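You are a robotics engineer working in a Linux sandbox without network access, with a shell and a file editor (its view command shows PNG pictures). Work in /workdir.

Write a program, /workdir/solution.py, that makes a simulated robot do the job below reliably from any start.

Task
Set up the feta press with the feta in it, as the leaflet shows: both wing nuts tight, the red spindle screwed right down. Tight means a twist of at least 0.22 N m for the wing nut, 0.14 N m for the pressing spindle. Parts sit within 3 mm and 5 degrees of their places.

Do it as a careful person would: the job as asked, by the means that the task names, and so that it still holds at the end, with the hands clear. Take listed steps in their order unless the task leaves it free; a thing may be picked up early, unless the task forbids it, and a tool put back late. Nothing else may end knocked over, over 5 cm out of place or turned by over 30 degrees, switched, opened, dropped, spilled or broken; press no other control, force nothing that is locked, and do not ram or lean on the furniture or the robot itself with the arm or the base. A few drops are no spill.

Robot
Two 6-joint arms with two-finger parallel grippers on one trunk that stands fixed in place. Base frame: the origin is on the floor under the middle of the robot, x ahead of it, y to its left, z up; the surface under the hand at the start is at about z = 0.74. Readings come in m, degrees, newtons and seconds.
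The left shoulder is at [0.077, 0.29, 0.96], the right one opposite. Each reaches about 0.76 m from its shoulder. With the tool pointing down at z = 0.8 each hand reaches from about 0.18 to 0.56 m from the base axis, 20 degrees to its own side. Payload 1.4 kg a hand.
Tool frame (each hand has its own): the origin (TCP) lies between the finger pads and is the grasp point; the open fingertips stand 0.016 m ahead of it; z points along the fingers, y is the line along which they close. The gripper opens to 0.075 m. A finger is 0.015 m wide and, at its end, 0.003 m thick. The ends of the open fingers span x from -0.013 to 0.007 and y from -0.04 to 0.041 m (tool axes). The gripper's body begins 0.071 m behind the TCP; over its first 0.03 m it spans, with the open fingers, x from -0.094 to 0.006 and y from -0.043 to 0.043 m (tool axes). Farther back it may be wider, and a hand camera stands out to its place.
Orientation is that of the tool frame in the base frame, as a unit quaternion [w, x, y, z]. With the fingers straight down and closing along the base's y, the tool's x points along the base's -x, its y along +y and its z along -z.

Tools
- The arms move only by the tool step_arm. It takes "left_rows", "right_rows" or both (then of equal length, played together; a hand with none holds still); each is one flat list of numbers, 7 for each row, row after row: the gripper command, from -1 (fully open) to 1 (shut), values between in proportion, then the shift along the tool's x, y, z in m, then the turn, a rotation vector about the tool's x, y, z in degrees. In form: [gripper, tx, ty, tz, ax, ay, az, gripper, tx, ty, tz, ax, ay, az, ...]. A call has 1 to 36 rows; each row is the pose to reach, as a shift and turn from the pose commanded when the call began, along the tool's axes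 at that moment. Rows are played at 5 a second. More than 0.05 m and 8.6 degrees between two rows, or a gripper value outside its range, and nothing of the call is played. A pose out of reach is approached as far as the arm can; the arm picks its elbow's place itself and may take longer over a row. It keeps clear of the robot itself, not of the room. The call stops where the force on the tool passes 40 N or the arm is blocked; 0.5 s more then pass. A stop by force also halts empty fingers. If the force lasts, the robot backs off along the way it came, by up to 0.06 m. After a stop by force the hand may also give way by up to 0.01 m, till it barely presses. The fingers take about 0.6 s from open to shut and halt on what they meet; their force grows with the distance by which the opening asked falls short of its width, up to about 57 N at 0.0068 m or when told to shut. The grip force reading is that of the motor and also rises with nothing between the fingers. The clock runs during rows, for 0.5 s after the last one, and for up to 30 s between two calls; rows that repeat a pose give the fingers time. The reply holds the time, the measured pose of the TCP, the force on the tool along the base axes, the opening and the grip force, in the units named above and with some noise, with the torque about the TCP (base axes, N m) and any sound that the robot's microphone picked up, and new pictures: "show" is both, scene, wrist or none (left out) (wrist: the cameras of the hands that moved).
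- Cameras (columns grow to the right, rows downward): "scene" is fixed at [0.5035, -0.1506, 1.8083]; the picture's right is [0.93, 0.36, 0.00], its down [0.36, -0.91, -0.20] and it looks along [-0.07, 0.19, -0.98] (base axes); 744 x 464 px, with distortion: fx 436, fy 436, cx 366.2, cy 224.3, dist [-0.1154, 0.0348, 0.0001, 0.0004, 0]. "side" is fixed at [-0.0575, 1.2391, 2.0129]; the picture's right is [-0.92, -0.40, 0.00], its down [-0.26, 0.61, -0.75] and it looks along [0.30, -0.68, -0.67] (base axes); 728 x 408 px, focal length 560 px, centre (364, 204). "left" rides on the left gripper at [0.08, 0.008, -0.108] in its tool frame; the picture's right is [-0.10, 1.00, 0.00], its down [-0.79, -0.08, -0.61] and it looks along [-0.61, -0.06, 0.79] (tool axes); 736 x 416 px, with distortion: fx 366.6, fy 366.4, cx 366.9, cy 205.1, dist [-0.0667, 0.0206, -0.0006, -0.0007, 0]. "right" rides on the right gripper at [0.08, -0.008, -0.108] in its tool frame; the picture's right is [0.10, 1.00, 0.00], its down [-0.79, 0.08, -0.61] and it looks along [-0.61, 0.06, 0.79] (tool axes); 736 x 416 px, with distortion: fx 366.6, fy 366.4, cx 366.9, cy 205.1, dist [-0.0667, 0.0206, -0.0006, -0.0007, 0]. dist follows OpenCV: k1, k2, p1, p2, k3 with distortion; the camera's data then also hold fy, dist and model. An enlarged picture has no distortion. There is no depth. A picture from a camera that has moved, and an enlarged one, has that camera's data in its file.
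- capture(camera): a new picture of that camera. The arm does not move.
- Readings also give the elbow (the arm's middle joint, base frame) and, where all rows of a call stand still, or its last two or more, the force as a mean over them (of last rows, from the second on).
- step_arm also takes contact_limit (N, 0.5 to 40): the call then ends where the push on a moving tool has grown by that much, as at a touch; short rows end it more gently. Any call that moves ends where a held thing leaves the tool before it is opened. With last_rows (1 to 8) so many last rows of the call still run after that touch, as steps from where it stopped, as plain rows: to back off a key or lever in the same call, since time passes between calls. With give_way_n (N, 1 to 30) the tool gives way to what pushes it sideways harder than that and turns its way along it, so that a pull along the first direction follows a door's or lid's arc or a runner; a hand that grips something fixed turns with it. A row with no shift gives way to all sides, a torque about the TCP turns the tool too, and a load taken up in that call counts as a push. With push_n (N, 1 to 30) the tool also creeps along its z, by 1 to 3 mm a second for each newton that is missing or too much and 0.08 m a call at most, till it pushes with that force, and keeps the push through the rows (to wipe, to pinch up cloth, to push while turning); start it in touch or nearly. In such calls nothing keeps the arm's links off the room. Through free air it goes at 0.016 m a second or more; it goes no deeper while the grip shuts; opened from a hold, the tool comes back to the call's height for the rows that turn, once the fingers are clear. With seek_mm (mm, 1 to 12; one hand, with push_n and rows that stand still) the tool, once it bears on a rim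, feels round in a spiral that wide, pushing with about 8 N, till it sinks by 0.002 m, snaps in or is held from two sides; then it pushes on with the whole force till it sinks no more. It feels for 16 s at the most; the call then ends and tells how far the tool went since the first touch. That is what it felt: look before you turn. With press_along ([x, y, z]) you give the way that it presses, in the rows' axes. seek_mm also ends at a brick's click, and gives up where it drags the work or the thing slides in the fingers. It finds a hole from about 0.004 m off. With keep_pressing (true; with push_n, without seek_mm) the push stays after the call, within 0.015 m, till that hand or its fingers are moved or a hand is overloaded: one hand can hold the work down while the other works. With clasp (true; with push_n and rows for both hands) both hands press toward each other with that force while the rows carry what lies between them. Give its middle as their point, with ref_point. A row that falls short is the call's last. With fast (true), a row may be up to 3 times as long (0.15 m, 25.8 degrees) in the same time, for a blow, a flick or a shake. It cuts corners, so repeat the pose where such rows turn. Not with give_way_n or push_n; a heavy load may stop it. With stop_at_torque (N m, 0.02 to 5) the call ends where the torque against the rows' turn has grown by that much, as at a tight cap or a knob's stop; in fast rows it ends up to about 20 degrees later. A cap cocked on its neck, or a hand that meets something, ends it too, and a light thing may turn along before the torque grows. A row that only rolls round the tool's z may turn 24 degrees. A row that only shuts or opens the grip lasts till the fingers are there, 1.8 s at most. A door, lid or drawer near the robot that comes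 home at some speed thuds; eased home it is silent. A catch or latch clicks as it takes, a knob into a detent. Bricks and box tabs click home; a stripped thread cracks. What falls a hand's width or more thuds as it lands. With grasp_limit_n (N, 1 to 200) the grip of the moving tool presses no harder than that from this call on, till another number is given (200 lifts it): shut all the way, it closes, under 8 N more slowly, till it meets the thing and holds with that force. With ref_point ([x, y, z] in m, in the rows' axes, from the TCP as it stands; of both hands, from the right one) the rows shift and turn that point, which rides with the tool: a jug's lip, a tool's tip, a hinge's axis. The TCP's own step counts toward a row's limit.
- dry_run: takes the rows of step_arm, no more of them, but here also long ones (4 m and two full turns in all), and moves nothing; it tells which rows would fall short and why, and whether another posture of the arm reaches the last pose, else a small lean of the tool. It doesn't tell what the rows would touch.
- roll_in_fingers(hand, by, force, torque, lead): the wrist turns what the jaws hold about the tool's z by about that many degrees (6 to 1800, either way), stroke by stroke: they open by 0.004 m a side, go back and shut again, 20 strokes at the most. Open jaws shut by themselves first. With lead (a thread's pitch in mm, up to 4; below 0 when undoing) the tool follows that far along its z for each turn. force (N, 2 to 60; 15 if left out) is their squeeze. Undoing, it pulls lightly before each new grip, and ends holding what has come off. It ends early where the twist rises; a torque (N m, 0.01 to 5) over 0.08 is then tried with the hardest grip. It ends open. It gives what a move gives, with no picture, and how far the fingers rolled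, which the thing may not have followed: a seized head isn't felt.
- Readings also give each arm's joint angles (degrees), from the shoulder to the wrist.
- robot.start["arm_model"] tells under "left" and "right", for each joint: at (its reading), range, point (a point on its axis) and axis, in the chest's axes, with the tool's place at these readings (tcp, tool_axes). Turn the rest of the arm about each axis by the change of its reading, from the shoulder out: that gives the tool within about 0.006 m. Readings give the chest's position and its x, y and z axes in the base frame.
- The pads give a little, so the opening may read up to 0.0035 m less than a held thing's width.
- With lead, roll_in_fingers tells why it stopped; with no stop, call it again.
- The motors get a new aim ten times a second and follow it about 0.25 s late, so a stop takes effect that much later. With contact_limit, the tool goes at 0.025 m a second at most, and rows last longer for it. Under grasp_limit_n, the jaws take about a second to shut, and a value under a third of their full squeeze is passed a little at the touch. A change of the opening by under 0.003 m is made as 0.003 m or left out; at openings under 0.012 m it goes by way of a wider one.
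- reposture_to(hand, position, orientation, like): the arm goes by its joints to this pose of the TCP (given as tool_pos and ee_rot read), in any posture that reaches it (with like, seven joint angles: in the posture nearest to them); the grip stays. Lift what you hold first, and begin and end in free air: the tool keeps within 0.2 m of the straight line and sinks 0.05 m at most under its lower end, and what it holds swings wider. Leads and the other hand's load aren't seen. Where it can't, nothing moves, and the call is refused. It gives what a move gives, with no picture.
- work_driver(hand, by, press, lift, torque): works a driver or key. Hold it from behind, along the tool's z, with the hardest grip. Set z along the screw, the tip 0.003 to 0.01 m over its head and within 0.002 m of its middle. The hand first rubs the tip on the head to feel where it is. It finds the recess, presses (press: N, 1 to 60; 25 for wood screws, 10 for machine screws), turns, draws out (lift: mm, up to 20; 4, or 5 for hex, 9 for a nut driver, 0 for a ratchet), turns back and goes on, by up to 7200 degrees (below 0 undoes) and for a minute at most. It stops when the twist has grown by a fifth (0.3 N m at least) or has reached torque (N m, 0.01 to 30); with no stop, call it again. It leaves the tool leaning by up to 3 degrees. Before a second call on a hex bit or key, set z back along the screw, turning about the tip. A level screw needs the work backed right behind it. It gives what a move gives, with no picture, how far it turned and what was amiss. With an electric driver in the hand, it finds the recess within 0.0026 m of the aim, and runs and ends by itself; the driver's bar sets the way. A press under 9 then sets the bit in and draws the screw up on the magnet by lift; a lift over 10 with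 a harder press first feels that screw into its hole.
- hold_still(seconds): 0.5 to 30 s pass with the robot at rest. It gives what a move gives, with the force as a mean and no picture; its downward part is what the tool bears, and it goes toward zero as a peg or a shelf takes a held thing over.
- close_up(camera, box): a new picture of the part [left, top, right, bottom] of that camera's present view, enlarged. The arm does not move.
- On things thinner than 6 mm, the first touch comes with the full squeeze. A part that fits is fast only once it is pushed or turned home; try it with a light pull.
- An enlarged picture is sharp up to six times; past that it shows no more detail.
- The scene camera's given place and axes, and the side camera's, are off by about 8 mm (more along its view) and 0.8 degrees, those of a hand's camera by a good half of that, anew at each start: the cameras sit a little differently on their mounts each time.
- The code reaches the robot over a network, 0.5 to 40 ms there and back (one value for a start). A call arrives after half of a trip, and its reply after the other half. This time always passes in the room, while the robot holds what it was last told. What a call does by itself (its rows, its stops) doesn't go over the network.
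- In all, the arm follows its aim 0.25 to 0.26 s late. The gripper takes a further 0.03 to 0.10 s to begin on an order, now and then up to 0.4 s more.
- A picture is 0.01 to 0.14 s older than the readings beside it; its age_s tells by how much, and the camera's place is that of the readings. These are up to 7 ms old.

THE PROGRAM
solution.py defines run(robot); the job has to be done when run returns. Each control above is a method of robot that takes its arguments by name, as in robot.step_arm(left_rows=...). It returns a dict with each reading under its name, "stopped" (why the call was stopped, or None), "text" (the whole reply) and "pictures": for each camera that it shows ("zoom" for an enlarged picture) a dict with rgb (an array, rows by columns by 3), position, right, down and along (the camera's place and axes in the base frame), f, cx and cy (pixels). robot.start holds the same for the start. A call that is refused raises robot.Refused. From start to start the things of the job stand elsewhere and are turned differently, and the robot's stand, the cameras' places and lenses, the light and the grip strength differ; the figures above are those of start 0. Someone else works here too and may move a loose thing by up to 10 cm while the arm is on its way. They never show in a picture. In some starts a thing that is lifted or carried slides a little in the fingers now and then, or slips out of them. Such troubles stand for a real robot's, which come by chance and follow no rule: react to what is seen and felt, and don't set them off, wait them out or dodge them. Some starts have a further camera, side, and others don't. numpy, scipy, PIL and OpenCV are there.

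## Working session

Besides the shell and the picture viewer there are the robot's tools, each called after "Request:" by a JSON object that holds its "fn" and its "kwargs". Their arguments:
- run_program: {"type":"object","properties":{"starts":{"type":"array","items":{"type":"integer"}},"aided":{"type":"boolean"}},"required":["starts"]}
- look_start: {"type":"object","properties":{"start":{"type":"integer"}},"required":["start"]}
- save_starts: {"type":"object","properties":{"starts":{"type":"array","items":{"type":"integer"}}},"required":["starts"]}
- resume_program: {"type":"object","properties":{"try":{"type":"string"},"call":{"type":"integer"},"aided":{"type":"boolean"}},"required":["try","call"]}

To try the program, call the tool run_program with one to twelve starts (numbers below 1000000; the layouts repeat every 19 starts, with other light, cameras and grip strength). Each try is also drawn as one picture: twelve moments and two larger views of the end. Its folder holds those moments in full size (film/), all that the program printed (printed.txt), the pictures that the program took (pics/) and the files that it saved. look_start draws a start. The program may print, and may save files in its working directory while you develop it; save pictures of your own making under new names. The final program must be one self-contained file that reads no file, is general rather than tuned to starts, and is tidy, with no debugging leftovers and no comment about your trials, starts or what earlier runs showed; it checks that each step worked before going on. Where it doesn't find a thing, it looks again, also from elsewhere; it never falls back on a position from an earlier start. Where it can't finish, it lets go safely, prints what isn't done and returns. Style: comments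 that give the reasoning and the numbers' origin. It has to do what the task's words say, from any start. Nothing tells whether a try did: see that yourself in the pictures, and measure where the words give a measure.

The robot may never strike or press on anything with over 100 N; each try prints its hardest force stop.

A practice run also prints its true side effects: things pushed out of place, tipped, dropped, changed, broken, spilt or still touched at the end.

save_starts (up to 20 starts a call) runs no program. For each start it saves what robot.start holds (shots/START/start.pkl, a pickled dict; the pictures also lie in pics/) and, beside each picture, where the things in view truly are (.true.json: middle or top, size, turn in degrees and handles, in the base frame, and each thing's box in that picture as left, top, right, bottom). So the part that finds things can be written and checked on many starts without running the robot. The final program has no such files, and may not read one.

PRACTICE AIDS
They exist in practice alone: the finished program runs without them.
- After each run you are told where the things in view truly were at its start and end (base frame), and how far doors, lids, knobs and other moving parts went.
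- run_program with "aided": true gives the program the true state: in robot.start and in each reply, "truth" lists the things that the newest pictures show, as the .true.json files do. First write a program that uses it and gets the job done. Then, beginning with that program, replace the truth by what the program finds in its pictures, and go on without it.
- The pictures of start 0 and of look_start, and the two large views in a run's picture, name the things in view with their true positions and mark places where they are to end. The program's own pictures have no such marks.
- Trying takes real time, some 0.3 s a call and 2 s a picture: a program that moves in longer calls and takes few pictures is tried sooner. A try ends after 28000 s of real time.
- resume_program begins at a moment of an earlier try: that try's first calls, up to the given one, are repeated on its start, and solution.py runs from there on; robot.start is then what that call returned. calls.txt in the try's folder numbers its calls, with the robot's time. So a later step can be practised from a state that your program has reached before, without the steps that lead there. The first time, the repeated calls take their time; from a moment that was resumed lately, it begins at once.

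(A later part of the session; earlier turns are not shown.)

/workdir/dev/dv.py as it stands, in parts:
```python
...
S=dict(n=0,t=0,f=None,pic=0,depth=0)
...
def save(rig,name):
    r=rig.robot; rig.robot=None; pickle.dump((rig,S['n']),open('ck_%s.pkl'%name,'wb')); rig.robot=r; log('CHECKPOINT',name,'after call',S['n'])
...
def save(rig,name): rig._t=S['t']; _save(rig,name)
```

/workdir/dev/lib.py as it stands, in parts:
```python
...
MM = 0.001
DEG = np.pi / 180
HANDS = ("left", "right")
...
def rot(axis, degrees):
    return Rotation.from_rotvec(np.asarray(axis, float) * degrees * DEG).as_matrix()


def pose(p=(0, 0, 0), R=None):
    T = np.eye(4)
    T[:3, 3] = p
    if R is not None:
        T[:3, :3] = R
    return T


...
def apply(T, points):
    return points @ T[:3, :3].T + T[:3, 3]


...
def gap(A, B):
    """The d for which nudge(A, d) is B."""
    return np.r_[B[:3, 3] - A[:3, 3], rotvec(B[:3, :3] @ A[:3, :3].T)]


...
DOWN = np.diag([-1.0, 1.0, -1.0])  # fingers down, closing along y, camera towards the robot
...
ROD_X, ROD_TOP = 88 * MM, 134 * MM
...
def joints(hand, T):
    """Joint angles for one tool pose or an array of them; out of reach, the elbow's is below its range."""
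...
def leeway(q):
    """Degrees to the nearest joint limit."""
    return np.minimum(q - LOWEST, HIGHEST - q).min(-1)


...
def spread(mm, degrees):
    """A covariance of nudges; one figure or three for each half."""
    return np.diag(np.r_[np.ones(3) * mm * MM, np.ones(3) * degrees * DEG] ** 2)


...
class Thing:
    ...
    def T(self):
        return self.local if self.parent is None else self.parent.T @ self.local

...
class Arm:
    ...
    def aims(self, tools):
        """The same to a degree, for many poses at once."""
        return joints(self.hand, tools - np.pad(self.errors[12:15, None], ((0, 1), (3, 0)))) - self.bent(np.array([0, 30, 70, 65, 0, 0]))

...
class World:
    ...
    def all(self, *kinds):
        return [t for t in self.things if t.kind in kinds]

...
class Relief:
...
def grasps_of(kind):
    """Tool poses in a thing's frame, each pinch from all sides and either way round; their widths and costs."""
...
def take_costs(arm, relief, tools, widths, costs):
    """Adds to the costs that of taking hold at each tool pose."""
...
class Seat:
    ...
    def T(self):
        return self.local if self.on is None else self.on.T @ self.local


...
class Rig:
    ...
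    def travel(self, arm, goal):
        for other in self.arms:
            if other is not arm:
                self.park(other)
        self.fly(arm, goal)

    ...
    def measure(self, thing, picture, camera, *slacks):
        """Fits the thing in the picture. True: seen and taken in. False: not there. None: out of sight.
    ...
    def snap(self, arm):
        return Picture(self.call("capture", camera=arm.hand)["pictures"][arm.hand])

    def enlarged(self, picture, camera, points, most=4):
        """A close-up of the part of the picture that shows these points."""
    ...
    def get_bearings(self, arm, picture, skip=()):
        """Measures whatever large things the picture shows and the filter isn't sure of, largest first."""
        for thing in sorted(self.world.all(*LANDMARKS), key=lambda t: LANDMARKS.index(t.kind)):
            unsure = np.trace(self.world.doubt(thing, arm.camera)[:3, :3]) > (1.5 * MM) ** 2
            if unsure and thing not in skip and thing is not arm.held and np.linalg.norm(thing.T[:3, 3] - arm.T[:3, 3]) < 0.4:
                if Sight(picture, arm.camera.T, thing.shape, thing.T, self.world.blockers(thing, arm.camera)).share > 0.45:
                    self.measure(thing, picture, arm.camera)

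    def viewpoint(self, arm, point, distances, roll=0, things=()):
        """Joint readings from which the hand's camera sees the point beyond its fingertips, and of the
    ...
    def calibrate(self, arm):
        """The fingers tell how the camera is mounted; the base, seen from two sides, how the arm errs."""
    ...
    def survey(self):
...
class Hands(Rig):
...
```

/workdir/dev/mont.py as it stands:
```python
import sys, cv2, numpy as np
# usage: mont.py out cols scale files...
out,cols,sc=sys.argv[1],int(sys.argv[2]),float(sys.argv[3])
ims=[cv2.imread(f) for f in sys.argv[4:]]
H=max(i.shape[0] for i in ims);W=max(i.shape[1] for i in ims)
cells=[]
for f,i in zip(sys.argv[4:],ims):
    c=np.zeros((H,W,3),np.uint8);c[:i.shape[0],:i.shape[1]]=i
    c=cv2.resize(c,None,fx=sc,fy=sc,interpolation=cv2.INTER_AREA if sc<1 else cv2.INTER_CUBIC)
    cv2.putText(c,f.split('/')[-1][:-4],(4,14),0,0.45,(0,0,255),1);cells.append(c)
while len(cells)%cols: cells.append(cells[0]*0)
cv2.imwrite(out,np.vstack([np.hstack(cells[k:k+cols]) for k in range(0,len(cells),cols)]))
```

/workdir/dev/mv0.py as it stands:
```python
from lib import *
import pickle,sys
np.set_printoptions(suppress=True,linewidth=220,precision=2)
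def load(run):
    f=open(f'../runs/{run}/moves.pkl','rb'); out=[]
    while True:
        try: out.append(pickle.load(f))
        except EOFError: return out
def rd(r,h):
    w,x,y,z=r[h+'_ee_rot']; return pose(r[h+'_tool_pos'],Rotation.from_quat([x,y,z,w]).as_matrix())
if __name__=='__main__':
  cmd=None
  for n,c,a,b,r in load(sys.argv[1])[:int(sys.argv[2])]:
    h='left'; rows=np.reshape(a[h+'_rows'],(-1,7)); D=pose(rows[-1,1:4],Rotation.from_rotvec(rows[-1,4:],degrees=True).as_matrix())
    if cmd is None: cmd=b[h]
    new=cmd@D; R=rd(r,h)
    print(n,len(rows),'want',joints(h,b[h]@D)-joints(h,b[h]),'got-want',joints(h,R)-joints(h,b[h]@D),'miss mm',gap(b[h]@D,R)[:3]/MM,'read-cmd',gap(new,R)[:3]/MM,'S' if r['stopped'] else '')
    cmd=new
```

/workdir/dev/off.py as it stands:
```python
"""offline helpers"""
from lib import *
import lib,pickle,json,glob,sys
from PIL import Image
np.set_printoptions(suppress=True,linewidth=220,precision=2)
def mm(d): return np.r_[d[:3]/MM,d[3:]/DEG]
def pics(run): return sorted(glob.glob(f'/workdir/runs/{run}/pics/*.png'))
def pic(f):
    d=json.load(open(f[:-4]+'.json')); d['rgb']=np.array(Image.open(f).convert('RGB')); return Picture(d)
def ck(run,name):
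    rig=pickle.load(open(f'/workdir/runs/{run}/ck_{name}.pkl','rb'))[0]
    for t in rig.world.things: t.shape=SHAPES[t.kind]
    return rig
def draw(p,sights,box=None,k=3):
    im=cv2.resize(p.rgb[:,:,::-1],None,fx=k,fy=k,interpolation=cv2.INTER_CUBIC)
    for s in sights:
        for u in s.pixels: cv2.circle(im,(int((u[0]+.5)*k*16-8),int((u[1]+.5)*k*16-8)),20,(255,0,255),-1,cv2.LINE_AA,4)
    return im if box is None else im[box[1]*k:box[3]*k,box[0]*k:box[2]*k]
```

Request:
{"fn": "resume_program", "kwargs": {"try": "016_start8", "call": 343}}

```text
start 8: the program crashed; ended at 435 s after 9 calls; force stops 0; side effects: none; picture: runs/017_start8/film.png
truly, at the start (base frame, m): press base middle [0.385, 0.229, 0.807], turned -154.0 degrees; drip tray middle [0.508, 0.477, 0.761], turned -90.0 degrees; drain plate middle [0.386, 0.478, 0.766], turned -90.0 degrees; cheese mould middle [0.27, 0.422, 0.779], turned -105.0 degrees; feta block middle [0.45, 0.04, 0.772], turned 146.0 degrees; pressing plate middle [0.329, 0.044, 0.767], turned 105.0 degrees; cross bar middle [0.551, -0.053, 0.769], turned -92.0 degrees; spacer tube middle [0.347, 0.608, 0.795], turned -90.0 degrees; spacer tube middle [0.447, 0.608, 0.795], turned -90.0 degrees; wing nut middle [0.371, -0.045, 0.76], turned 23.0 degrees; wing nut middle [0.334, -0.145, 0.76], turned -159.0 degrees; pressing spindle middle [0.482, -0.148, 0.773], turned 96.0 degrees; red lead middle [0.556, -0.31, 0.743]; blue lead middle [0.556, -0.46, 0.743]; white prep board middle [0.397, 0.513, 0.753], turned -90.0 degrees; green prep board middle [0.431, -0.049, 0.757], turned -92.0 degrees
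truly, at the end (base frame, m): press base middle [0.385, 0.229, 0.807], turned -154.0 degrees; drip tray middle [0.385, 0.229, 0.773], turned -154.0 degrees; drain plate middle [0.383, 0.23, 0.782], turned 26.0 degrees; cheese mould middle [0.382, 0.231, 0.801], turned -154.0 degrees; pressing plate middle [0.383, 0.231, 0.829], turned 27.0 degrees; cross bar middle [0.383, 0.23, 0.869], turned 27.0 degrees; spacer tube middle [0.463, 0.268, 0.807], turned 3.0 degrees; spacer tube middle [0.306, 0.189, 0.807], turned 56.0 degrees; wing nut middle [0.373, -0.044, 0.76], turned 23.0 degrees; wing nut middle [0.336, -0.144, 0.76], turned -159.0 degrees; pressing spindle middle [0.482, -0.148, 0.773], turned 96.0 degrees; green prep board middle [0.431, -0.049, 0.757], turned -92.0 degrees; white prep board middle [0.397, 0.513, 0.753], turned -90.0 degrees; feta press leaflet middle [0.726, 0.214, 0.873], turned -93.0 degrees; red lead middle [0.556, -0.31, 0.743]
Traceback (most recent call last):
  File "solution.py", line 20, in run
    arm,grasp,width,seat=next_leg(w,nut,seats)
    ^^^^^^^^^^^^^^^^^^^^
TypeError: cannot unpack non-iterable NoneType object
```

```bash
cd /workdir; dev/lg 017_start8 343 500 200 | sed -e 's/STOP stopped in row.*touch.*/TOUCH/' | head -30; python3 dev/mont.py /tmp/m.png 2 1 $(ls runs/017_start8/pics/*png | tail -2)
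```

```text
 343 0.0 resumed /workdir/runs/016_start8/ck_hover.pkl 0.0004658898943540615
 344 428.3 step l 2 p [383.2 224.8 894.3] q [-7 24 95 61 -1 -35] w31.8 g27 F [0.7, -0.7, -1.3] M [-0.03, -0.01, 0.04] 
 345 429.2 step l 2 p [381.4 224.3 894.2] q [-8 23 96 61 -1 -35] w31.8 g27 F [-0.4, -0.1, -1.5] M [-0.02, -0.04, -0.04] 
 346 430.1 step l 2 p [384.2 224.2 895.5] q [-7 24 96 61 -1 -35] w31.8 g27 F [-1.7, -0.4, -1.3] M [-0.01, 0.0, 0.01] 
 347 431.1 step l 2 p [382.7 225. 894.4] q [-7 24 96 61 -1 -35] w31.8 g27 F [0.3, -0.9, -0.8] M [0.0, -0.02, 0.0] 
 347 431.1 steer miss [0.1 0.6 -0.4 -0.1 0. 0.1]
 348 432.2 step l 2 {'contact_limit': 4} p [381.5 225. 891.8] q [-7 24 96 60 -1 -35] w31.8 g27 F [-1.3, -0.2, -0.3] M [-0.01, 0.02, -0.02] TOUCH
 348 432.2 left 23.002330768880586
 349 433.1 step l 2 {'contact_limit': 8} p [381.2 225. 891.6] q [-7 24 97 60 -1 -35] w31.8 g27 F [-0.5, -0.1, 0.2] M [-0.01, 0.02, -0.01] TOUCH
 349 433.1 left 22.804536090670123
 349 433.1 >> let_go left 
 350 434.1 step l 1 p [381.2 224.7 891.7] q [-7 24 97 60 -1 -35] w38.9 g0 F [-0.28, 0.02, -0.34] M [0.02, 0.02, -0.01] 
 351 435.0 step l 2 p [382.9 224.5 929.5] q [-7 22 90 69 -1 -35] w38.9 g0 F [-1.1, 0.1, -0.7] M [-0.03, -0.01, 0.0] 
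 352 435.0 see bar left f366 True [0.51 0.86 n241] d [2.1 2.6 2. -0.1 -0.3 0.1]
 352 435.0 CHECKPOINT bar after call 352
```

View /tmp/m.png

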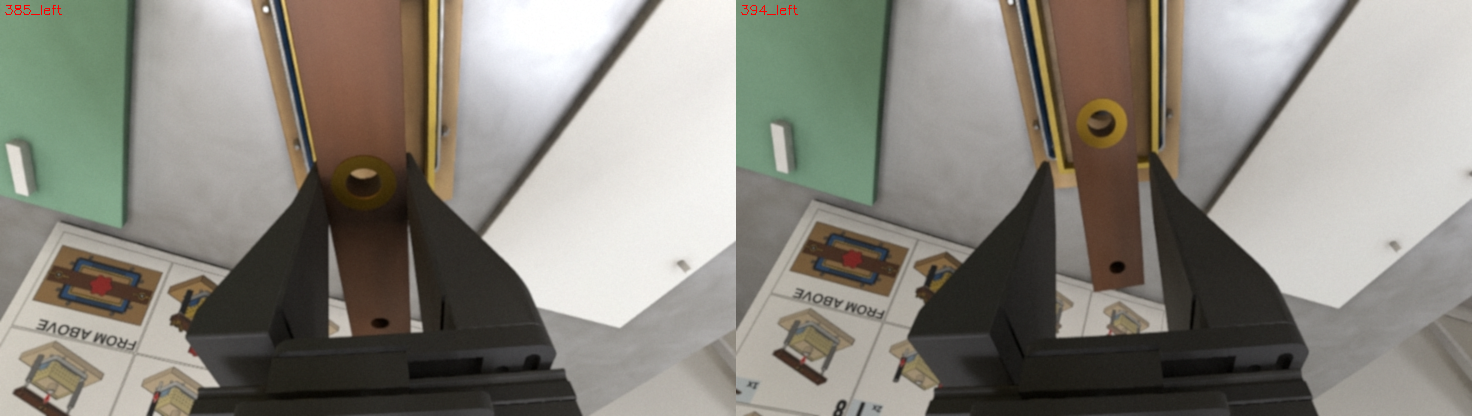

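```bash
cd /workdir/dev; cat > x4.py <<'E'
from off import *
R=ck('017_start8','bar'); w=R.world; base=w.all('base')[0]; nut=w.all('nut')[0]
g,wd,c=grasps_of('nut'); 
for wv in np.unique(wd):
    m=wd==wv; print(wv, sorted(set(np.round(np.degrees(np.arctan2(g[m][:,0,2]+g[m][:,1,2],-g[m][:,2,2]))).astype(int).tolist())))
print(nut.T[:3,3],nut.T[:3,:3])
rel=Relief(w,[nut])
for a in R.arms:
    tc=take_costs(a,rel,nut.T@g,wd,c.copy()); k=np.isfinite(tc); print(a.hand,[(round(wd[i]*1e3),g[i][:3,2].round(1).tolist(),round(tc[i],1)) for i in np.flatnonzero(k)][:12])
    for s in (1,-1): print([ (int(a.aims(base.T@pose((s*ROD_X,0,ROD_TOP),rot(Z,y))@pose(19*MM*Z,DOWN))[5]),int(leeway(a.aims(base.T@pose((s*ROD_X,0,ROD_TOP),rot(Z,y))@pose(19*MM*Z,DOWN))))) for y in range(0,360,30)])
E
python3 x4.py
```

```text
0.017 [-105, -98, -90, -82, -75, -68, -60, -53, -45, -38, -30, -22, -15, -7, 0, 7, 15, 22, 30, 38, 45, 53, 60, 68, 75, 82, 90, 98, 105]
0.041600000000000005 [-105, -98, -90, -82, -75, -68, -60, -53, -45, -38, -30, -22, -15, -7, 0, 7, 15, 22, 30, 38, 45, 53, 60, 68, 75, 82, 90, 98, 105]
[ 0.36 -0.04  0.76] [[ 0.93  0.    0.36]
 [ 0.36  0.   -0.93]
 [-0.    1.    0.  ]]
left [(42, [0.0, -1.0, 0.1], np.float64(0.2)), (42, [0.0, -1.0, -0.0], np.float64(0.3))]
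[(-28, 13), (-56, 15), (-85, 18), (-115, 0), (-147, -31), (178, -62), (145, -29), (112, 3), (82, 18), (53, 15), (25, 13), (-1, 12)]
[(-44, 27), (-71, 27), (-101, 14), (-134, -18), (-169, -53), (155, -39), (120, -4), (89, 26), (60, 27), (33, 27), (7, 26), (-18, 26)]
right [(42, [0.0, -1.0, 0.1], np.float64(0.2)), (42, [0.0, -1.0, -0.0], np.float64(0.2)), (42, [0.0, -1.0, -0.1], np.float64(0.2)), (42, [0.0, -1.0, -0.1], np.float64(0.2)), (42, [0.0, -1.0, -0.0], np.float64(0.2)), (42, [0.0, -1.0, 0.1], np.float64(0.2))]
[(23, -22), (-4, -22), (-32, -22), (-61, -22), (-91, -22), (-121, -22), (-152, -36), (175, -59), (143, -27), (111, -22), (81, -22), (52, -22)]
[(31, -22), (3, -22), (-24, -22), (-52, -22), (-81, -22), (-111, -22), (-143, -27), (-175, -59), (151, -35), (119, -22), (89, -22), (59, -22)]
```

```bash
cd /workdir; cat > solution.py <<'E'
import sys; sys.path.insert(0,'/workdir/dev')
from dv import *
def run(robot):
    R=Hands(robot); w=R.world; R.survey(); a=w.arms['right']; R.calibrate(a); out=[]
    for t in w.all('nut','spindle'):
        R.travel(a,R.viewpoint(a,apply(t.T,t.shape.middle),[0.17],0)); p=R.snap(a); R.get_bearings(a,p,[t])
        for k in range(2):
            z=R.enlarged(p,a.camera,apply(t.T,t.shape.points)); R.measure(t,z,a.camera,spread(0,0),spread(2,12))
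        print(t.kind,(apply(t.T,t.shape.middle)/MM).round(),'x,y,z axes rise',(np.arcsin(t.T[2,:3].clip(-1,1))/DEG).round())
        cv2.imwrite('%s%d.png'%(t.kind,S['n']),z.rgb[:,:,::-1])
    save(R,'looked')
E
```

```text
(no output)
```

Request:
{"fn": "run_program", "kwargs": {"starts": [8,0,12,18], "aided": true}}

```text
start 8: the program ran to its end; ended at 48 s after 29 calls; force stops 0; side effects: none; picture: runs/018_start8/film.png
truly, at the start (base frame, m): press base middle [0.385, 0.229, 0.807], turned -154.0 degrees; drip tray middle [0.508, 0.477, 0.761], turned -90.0 degrees; drain plate middle [0.386, 0.478, 0.766], turned -90.0 degrees; cheese mould middle [0.27, 0.422, 0.779], turned -105.0 degrees; feta block middle [0.45, 0.04, 0.772], turned 146.0 degrees; pressing plate middle [0.329, 0.044, 0.767], turned 105.0 degrees; cross bar middle [0.551, -0.053, 0.769], turned -92.0 degrees; spacer tube middle [0.347, 0.608, 0.795], turned -90.0 degrees; spacer tube middle [0.447, 0.608, 0.795], turned -90.0 degrees; wing nut middle [0.371, -0.045, 0.76], turned 23.0 degrees; wing nut middle [0.334, -0.145, 0.76], turned -159.0 degrees; pressing spindle middle [0.482, -0.148, 0.773], turned 96.0 degrees; red lead middle [0.556, -0.31, 0.743]; blue lead middle [0.556, -0.46, 0.743]; white prep board middle [0.397, 0.513, 0.753], turned -90.0 degrees; green prep board middle [0.431, -0.049, 0.757], turned -92.0 degrees
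truly, at the end (base frame, m): press base middle [0.385, 0.229, 0.807], turned -154.0 degrees; drip tray middle [0.508, 0.477, 0.761], turned -90.0 degrees; drain plate middle [0.386, 0.478, 0.766], turned -90.0 degrees; cheese mould middle [0.27, 0.422, 0.779], turned -105.0 degrees; feta block middle [0.45, 0.04, 0.772], turned 146.0 degrees; pressing plate middle [0.329, 0.044, 0.767], turned 105.0 degrees; cross bar middle [0.551, -0.053, 0.769], turned -92.0 degrees; spacer tube middle [0.347, 0.608, 0.795], turned -90.0 degrees; spacer tube middle [0.447, 0.608, 0.795], turned -90.0 degrees; wing nut middle [0.371, -0.045, 0.76], turned 23.0 degrees; wing nut middle [0.334, -0.145, 0.76], turned -159.0 degrees; pressing spindle middle [0.482, -0.148, 0.773], turned 96.0 degrees; green prep board middle [0.431, -0.049, 0.757], turned -92.0 degrees; red lead middle [0.556, -0.31, 0.743]; red plug middle [0.665, -0.273, 0.747], turned -90.0 degrees; red plug middle [0.665, -0.348, 0.747], turned -90.0 degrees
spindle [ 479. -155.  773.] x,y,z axes rise [-0. 90.  0.]
nut [369. -52. 760.] x,y,z axes rise [ 0. 90. -0.]
nut [ 332. -152.  760.] x,y,z axes rise [ 0. 90. -0.]

start 0: the program ran to its end; ended at 51 s after 27 calls; force stops 0; side effects: none; picture: runs/018_start0/film.png
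truly, at the start (base frame, m): press base middle [0.544, 0.073, 0.807], turned 174.0 degrees; drip tray middle [0.62, 0.324, 0.761], turned -80.0 degrees; drain plate middle [0.5, 0.304, 0.766], turned -80.0 degrees; cheese mould middle [0.36, 0.324, 0.779], turned 87.0 degrees; feta block middle [0.544, -0.147, 0.772], turned -89.0 degrees; pressing plate middle [0.381, -0.139, 0.767], turned 13.0 degrees; cross bar middle [0.63, -0.196, 0.769], turned -89.0 degrees; spacer tube middle [0.439, 0.425, 0.795], turned -80.0 degrees; spacer tube middle [0.538, 0.442, 0.795], turned -80.0 degrees; wing nut middle [0.472, -0.279, 0.76], turned 38.0 degrees; wing nut middle [0.408, -0.292, 0.76], turned 7.0 degrees; pressing spindle middle [0.571, -0.251, 0.783], turned -123.0 degrees; green prep board middle [0.51, -0.197, 0.757], turned -89.0 degrees; white prep board middle [0.504, 0.34, 0.753], turned -80.0 degrees
truly, at the end (base frame, m): press base middle [0.544, 0.073, 0.807], turned 174.0 degrees; drip tray middle [0.62, 0.324, 0.761], turned -80.0 degrees; drain plate middle [0.5, 0.304, 0.766], turned -80.0 degrees; cheese mould middle [0.36, 0.324, 0.779], turned 87.0 degrees; feta block middle [0.544, -0.147, 0.772], turned -89.0 degrees; pressing plate middle [0.381, -0.139, 0.767], turned 13.0 degrees; cross bar middle [0.63, -0.196, 0.769], turned -89.0 degrees; spacer tube middle [0.439, 0.425, 0.795], turned -80.0 degrees; spacer tube middle [0.538, 0.442, 0.795], turned -80.0 degrees; wing nut middle [0.472, -0.279, 0.76], turned 38.0 degrees; wing nut middle [0.408, -0.292, 0.76], turned 7.0 degrees; pressing spindle middle [0.571, -0.251, 0.783], turned -123.0 degrees; green prep board middle [0.51, -0.197, 0.757], turned -89.0 degrees; red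 lead middle [0.656, -0.46, 0.743]; red plug middle [0.765, -0.423, 0.747], turned -90.0 degrees; red plug middle [0.765, -0.498, 0.747], turned -90.0 degrees
spindle [ 576. -259.  782.] x,y,z axes rise [ 0. -0. 90.]
nut [ 412. -300.  760.] x,y,z axes rise [-0. 90.  0.]
nut [ 476. -287.  761.] x,y,z axes rise [-0. 90.  0.]

start 12: the program ran to its end; ended at 44 s after 31 calls; force stops 0; side effects: none; picture: runs/018_start12/film.png
truly, at the start (base frame, m): press base middle [0.466, 0.125, 0.807], turned -4.0 degrees; drip tray middle [0.638, 0.373, 0.759], turned -149.0 degrees; drain plate middle [0.447, 0.3, 0.766], turned -90.0 degrees; cheese mould middle [0.309, 0.275, 0.779], turned 12.0 degrees; feta block middle [0.297, -0.223, 0.767], turned 92.0 degrees; pressing plate middle [0.36, -0.083, 0.765], turned -84.0 degrees; cross bar middle [0.601, -0.206, 0.769], turned -86.0 degrees; spacer tube middle [0.407, 0.43, 0.795], turned -90.0 degrees; spacer tube middle [0.507, 0.43, 0.795], turned -90.0 degrees; wing nut middle [0.417, -0.196, 0.76], turned 175.0 degrees; wing nut middle [0.396, -0.237, 0.76], turned 11.0 degrees; pressing spindle middle [0.507, -0.248, 0.773], turned -72.0 degrees; green prep board middle [0.481, -0.214, 0.757], turned -86.0 degrees; white prep board middle [0.457, 0.335, 0.753], turned -90.0 degrees
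truly, at the end (base frame, m): press base middle [0.466, 0.125, 0.807], turned -4.0 degrees; drip tray middle [0.638, 0.373, 0.759], turned -149.0 degrees; drain plate middle [0.447, 0.3, 0.766], turned -90.0 degrees; cheese mould middle [0.309, 0.275, 0.779], turned 12.0 degrees; feta block middle [0.297, -0.223, 0.767], turned 92.0 degrees; pressing plate middle [0.36, -0.083, 0.765], turned -84.0 degrees; cross bar middle [0.601, -0.206, 0.769], turned -86.0 degrees; spacer tube middle [0.407, 0.43, 0.795], turned -90.0 degrees; spacer tube middle [0.507, 0.43, 0.795], turned -90.0 degrees; wing nut middle [0.417, -0.196, 0.76], turned 175.0 degrees; wing nut middle [0.396, -0.237, 0.76], turned 11.0 degrees; pressing spindle middle [0.507, -0.248, 0.773], turned -72.0 degrees; green prep board middle [0.481, -0.214, 0.757], turned -86.0 degrees; red lead middle [0.606, -0.46, 0.743]; red plug middle [0.715, -0.422, 0.747], turned -90.0 degrees; red plug middle [0.715, -0.498, 0.747], turned -90.0 degrees
spindle [ 513. -251.  773.] x,y,z axes rise [ 0. 90.  0.]
nut [ 423. -200.  759.] x,y,z axes rise [ 0. 90. -0.]
nut [ 401. -241.  760.] x,y,z axes rise [-0. 90.  0.]

start 18: the program ran to its end; ended at 47 s after 25 calls; force stops 0; side effects: none; picture: runs/018_start18/film.png
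truly, at the start (base frame, m): press base middle [0.409, -0.007, 0.807], turned 2.0 degrees; drip tray middle [0.473, 0.206, 0.761], turned -97.0 degrees; drain plate middle [0.336, 0.253, 0.766], turned 118.0 degrees; cheese mould middle [0.536, 0.344, 0.776], turned 164.0 degrees; feta block middle [0.409, -0.228, 0.772], turned -95.0 degrees; pressing plate middle [0.251, -0.199, 0.767], turned 109.0 degrees; cross bar middle [0.489, -0.285, 0.769], turned -95.0 degrees; spacer tube middle [0.328, 0.354, 0.795], turned -97.0 degrees; spacer tube middle [0.427, 0.342, 0.795], turned -97.0 degrees; wing nut middle [0.304, -0.301, 0.76], turned 9.0 degrees; wing nut middle [0.241, -0.311, 0.76], turned 42.0 degrees; pressing spindle middle [0.411, -0.396, 0.773], turned 133.0 degrees; white prep board middle [0.366, 0.254, 0.753], turned -97.0 degrees; green prep board middle [0.37, -0.275, 0.757], turned -95.0 degrees; feta press leaflet middle [0.675, 0.028, 0.873], turned -91.0 degrees
truly, at the end (base frame, m): press base middle [0.409, -0.007, 0.807], turned 2.0 degrees; drip tray middle [0.473, 0.206, 0.761], turned -97.0 degrees; drain plate middle [0.336, 0.253, 0.766], turned 118.0 degrees; cheese mould middle [0.536, 0.344, 0.776], turned 164.0 degrees; feta block middle [0.409, -0.228, 0.772], turned -95.0 degrees; pressing plate middle [0.251, -0.199, 0.767], turned 109.0 degrees; cross bar middle [0.489, -0.285, 0.769], turned -95.0 degrees; spacer tube middle [0.328, 0.354, 0.795], turned -97.0 degrees; spacer tube middle [0.427, 0.342, 0.795], turned -97.0 degrees; wing nut middle [0.304, -0.301, 0.76], turned 9.0 degrees; wing nut middle [0.241, -0.311, 0.76], turned 42.0 degrees; pressing spindle middle [0.411, -0.396, 0.773], turned 133.0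 degrees; green prep board middle [0.37, -0.275, 0.757], turned -95.0 degrees; red lead middle [0.506, -0.56, 0.743]; red plug middle [0.615, -0.523, 0.747], turned -90.0 degrees; red plug middle [0.615, -0.598, 0.747], turned -90.0 degrees
spindle [ 415. -391.  773.] x,y,z axes rise [ 0. 90. -0.]
nut [ 245. -306.  760.] x,y,z axes rise [ 0. 90. -0.]
nut [ 309. -297.  760.] x,y,z axes rise [-0. 90.  0.]
```

```bash
cd /workdir; python3 dev/mont.py /tmp/m.png 3 0.7 runs/018_start{8,0,12,18}/{nut,spindle}*.png; grep "see nut" runs/018_start8/log.txt | cut -c1-200 | tail -4
```

```text
  24   44.8   see nut right f1073 True [0.79 1.00 n210] [0.80 1.00 n209] d [ 0.2 -0.9 -1.2  0.1 -0.1  0.8] sd [0.3 0.3 0.5 0.4 0.4 0.5]
  25   44.8   see nut right f1073 True [0.78 1.00 n210] [0.79 1.00 n209] d [-0.1 -0.1  0.1 -0.   0.   0.1] sd [0.2 0.2 0.5 0.4 0.4 0.4]
  28   47.3   see nut right f987 True [0.79 1.00 n164] [0.79 1.00 n164] d [ 1.1  0.1 -0.9 -0.  -0.1 -0.2] sd [0.3 0.2 0.8 0.4 0.5 0.4]
  29   47.3   see nut right f993 True [0.79 1.00 n164] [0.79 1.00 n164] d [ 0.1  0.  -0.3 -0.  -0.  -0.1] sd [0.2 0.1 0.6 0.4 0.5 0.3]
```

View /tmp/m.png

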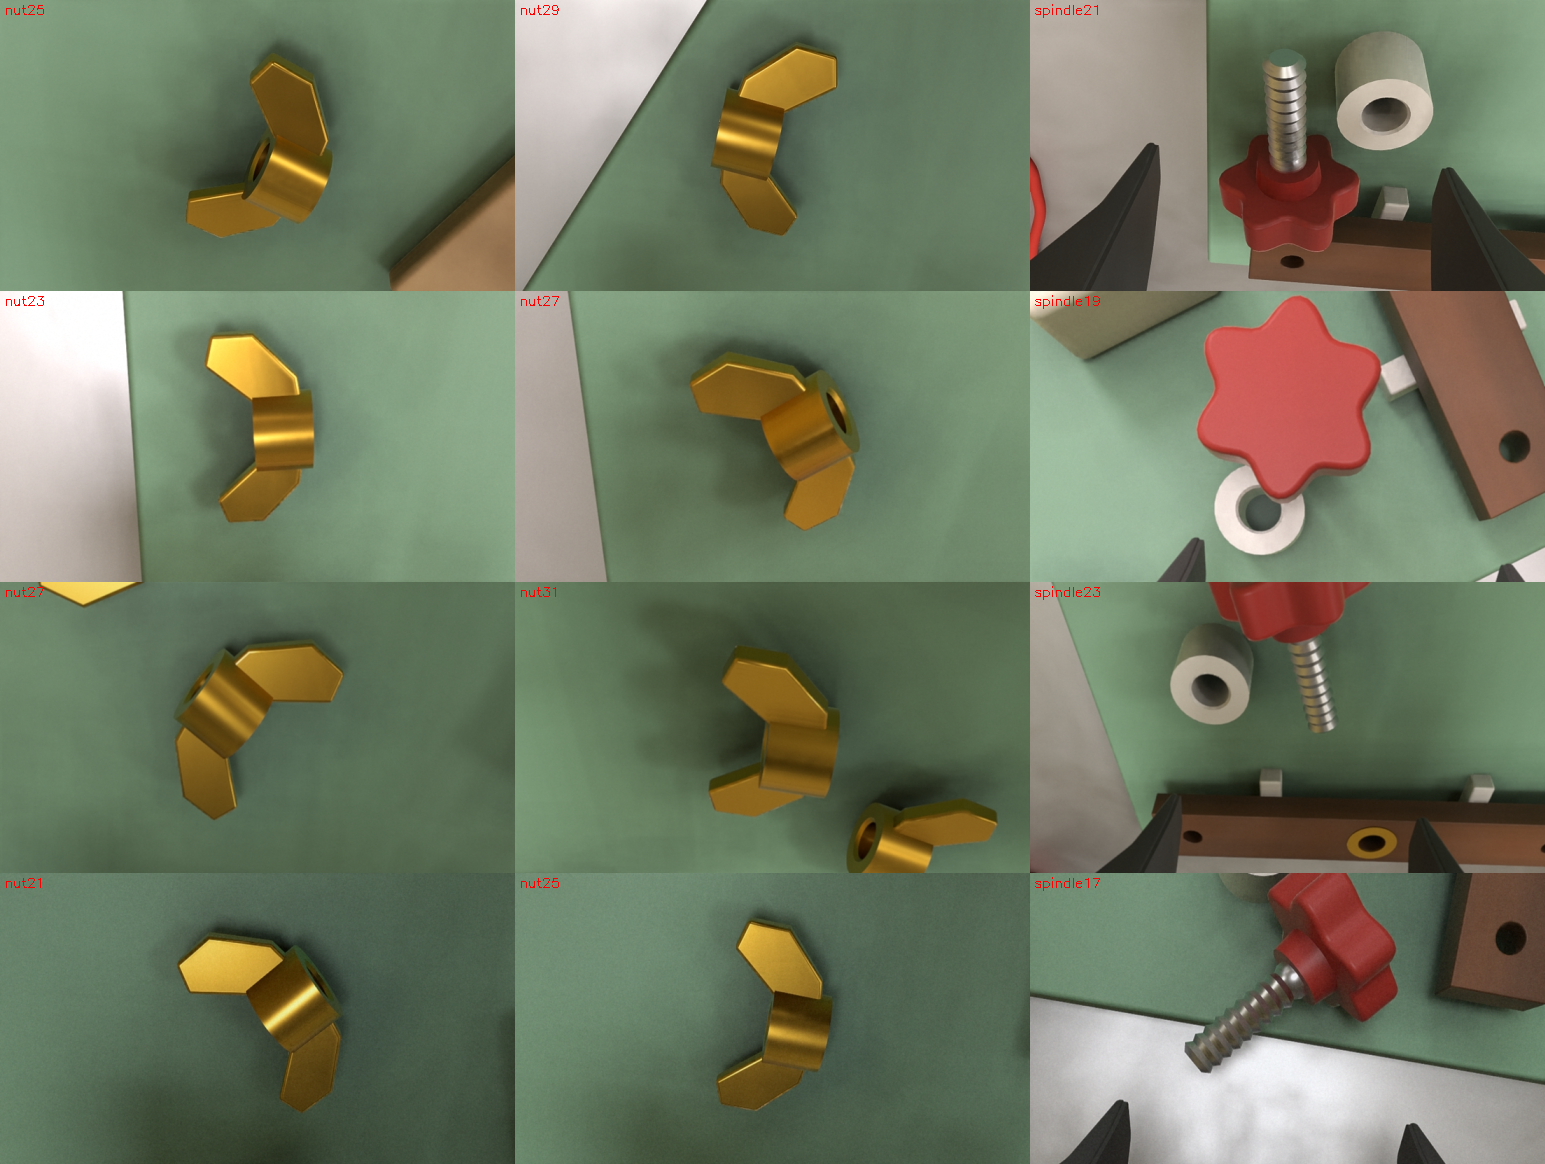

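```bash
cd /workdir/dev; cat > mv4.py <<'E'
from mv0 import *
import glob
rows_=[]
for run in [f.split('/')[2] for f in glob.glob('../runs/*/moves.pkl')]:
  prev={}
  for n,c,a,b,r in load(run):
    for h in HANDS:
        if h+'_rows' not in a: continue
        rows=np.reshape(a[h+'_rows'],(-1,7)); D=pose(rows[-1,1:4],Rotation.from_rotvec(rows[-1,4:],degrees=True).as_matrix())
        q0=joints(h,b[h]); want=joints(h,b[h]@D)-q0; got=joints(h,rd(r,h))-q0
        cw=gap(b[h],b[h]@D)[:3]/MM; cg=gap(b[h],rd(r,h))[:3]/MM
        ok=len(rows)==2 and not r['stopped'] and 'contact_limit' not in a
        if ok and h in prev and np.linalg.norm(cw)<4: rows_.append((want,got,*prev[h],cw,cg))
        prev[h]=(want,got,cw)
W,G,PW,PG,PC,CW,CG=[np.array(c) for c in zip(*rows_)]
print(len(W))
for m,name in ((np.linalg.norm(PC,axis=1)>4,'after long'),(np.linalg.norm(PC,axis=1)<=4,'after short')):
    print(name,m.sum())
    for k in range(3): s=CW[m,k]@CG[m,k]/(CW[m,k]@CW[m,k]); print(' xyz'[k+1],'gain %.2f want rms %.2f resid %.2f'%(s,CW[m,k].std(),(CG[m,k]-s*CW[m,k]).std()))
for j in range(6):
    A=np.c_[W[:,j],np.tanh(PW[:,j]/0.5),(PG-PW)[:,j]]; c=np.linalg.lstsq(A,G[:,j],rcond=None)[0]; print(j,c,'raw',(G-W)[:,j].std().round(3),'fit',(G[:,j]-A@c).std().round(3))
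E
python3 mv4.py
```

```text
104
after long 41
x gain 1.13 want rms 1.06 resid 0.65
y gain 0.94 want rms 1.11 resid 0.62
z gain 0.96 want rms 1.42 resid 1.10
after short 63
x gain 1.15 want rms 0.83 resid 0.71
y gain 1.00 want rms 0.90 resid 0.60
z gain 0.81 want rms 1.26 resid 1.04
0 [ 0.91  0.   -0.22] raw 0.083 fit 0.081
1 [0.79 0.19 0.06] raw 0.233 fit 0.194
2 [ 0.96  0.1  -0.18] raw 0.365 fit 0.353
3 [ 0.88  0.11 -0.05] raw 0.293 fit 0.276
4 [ 0.64  0.1  -0.  ] raw 0.161 fit 0.142
5 [0.91 0.1  0.11] raw 0.152 fit 0.135
```

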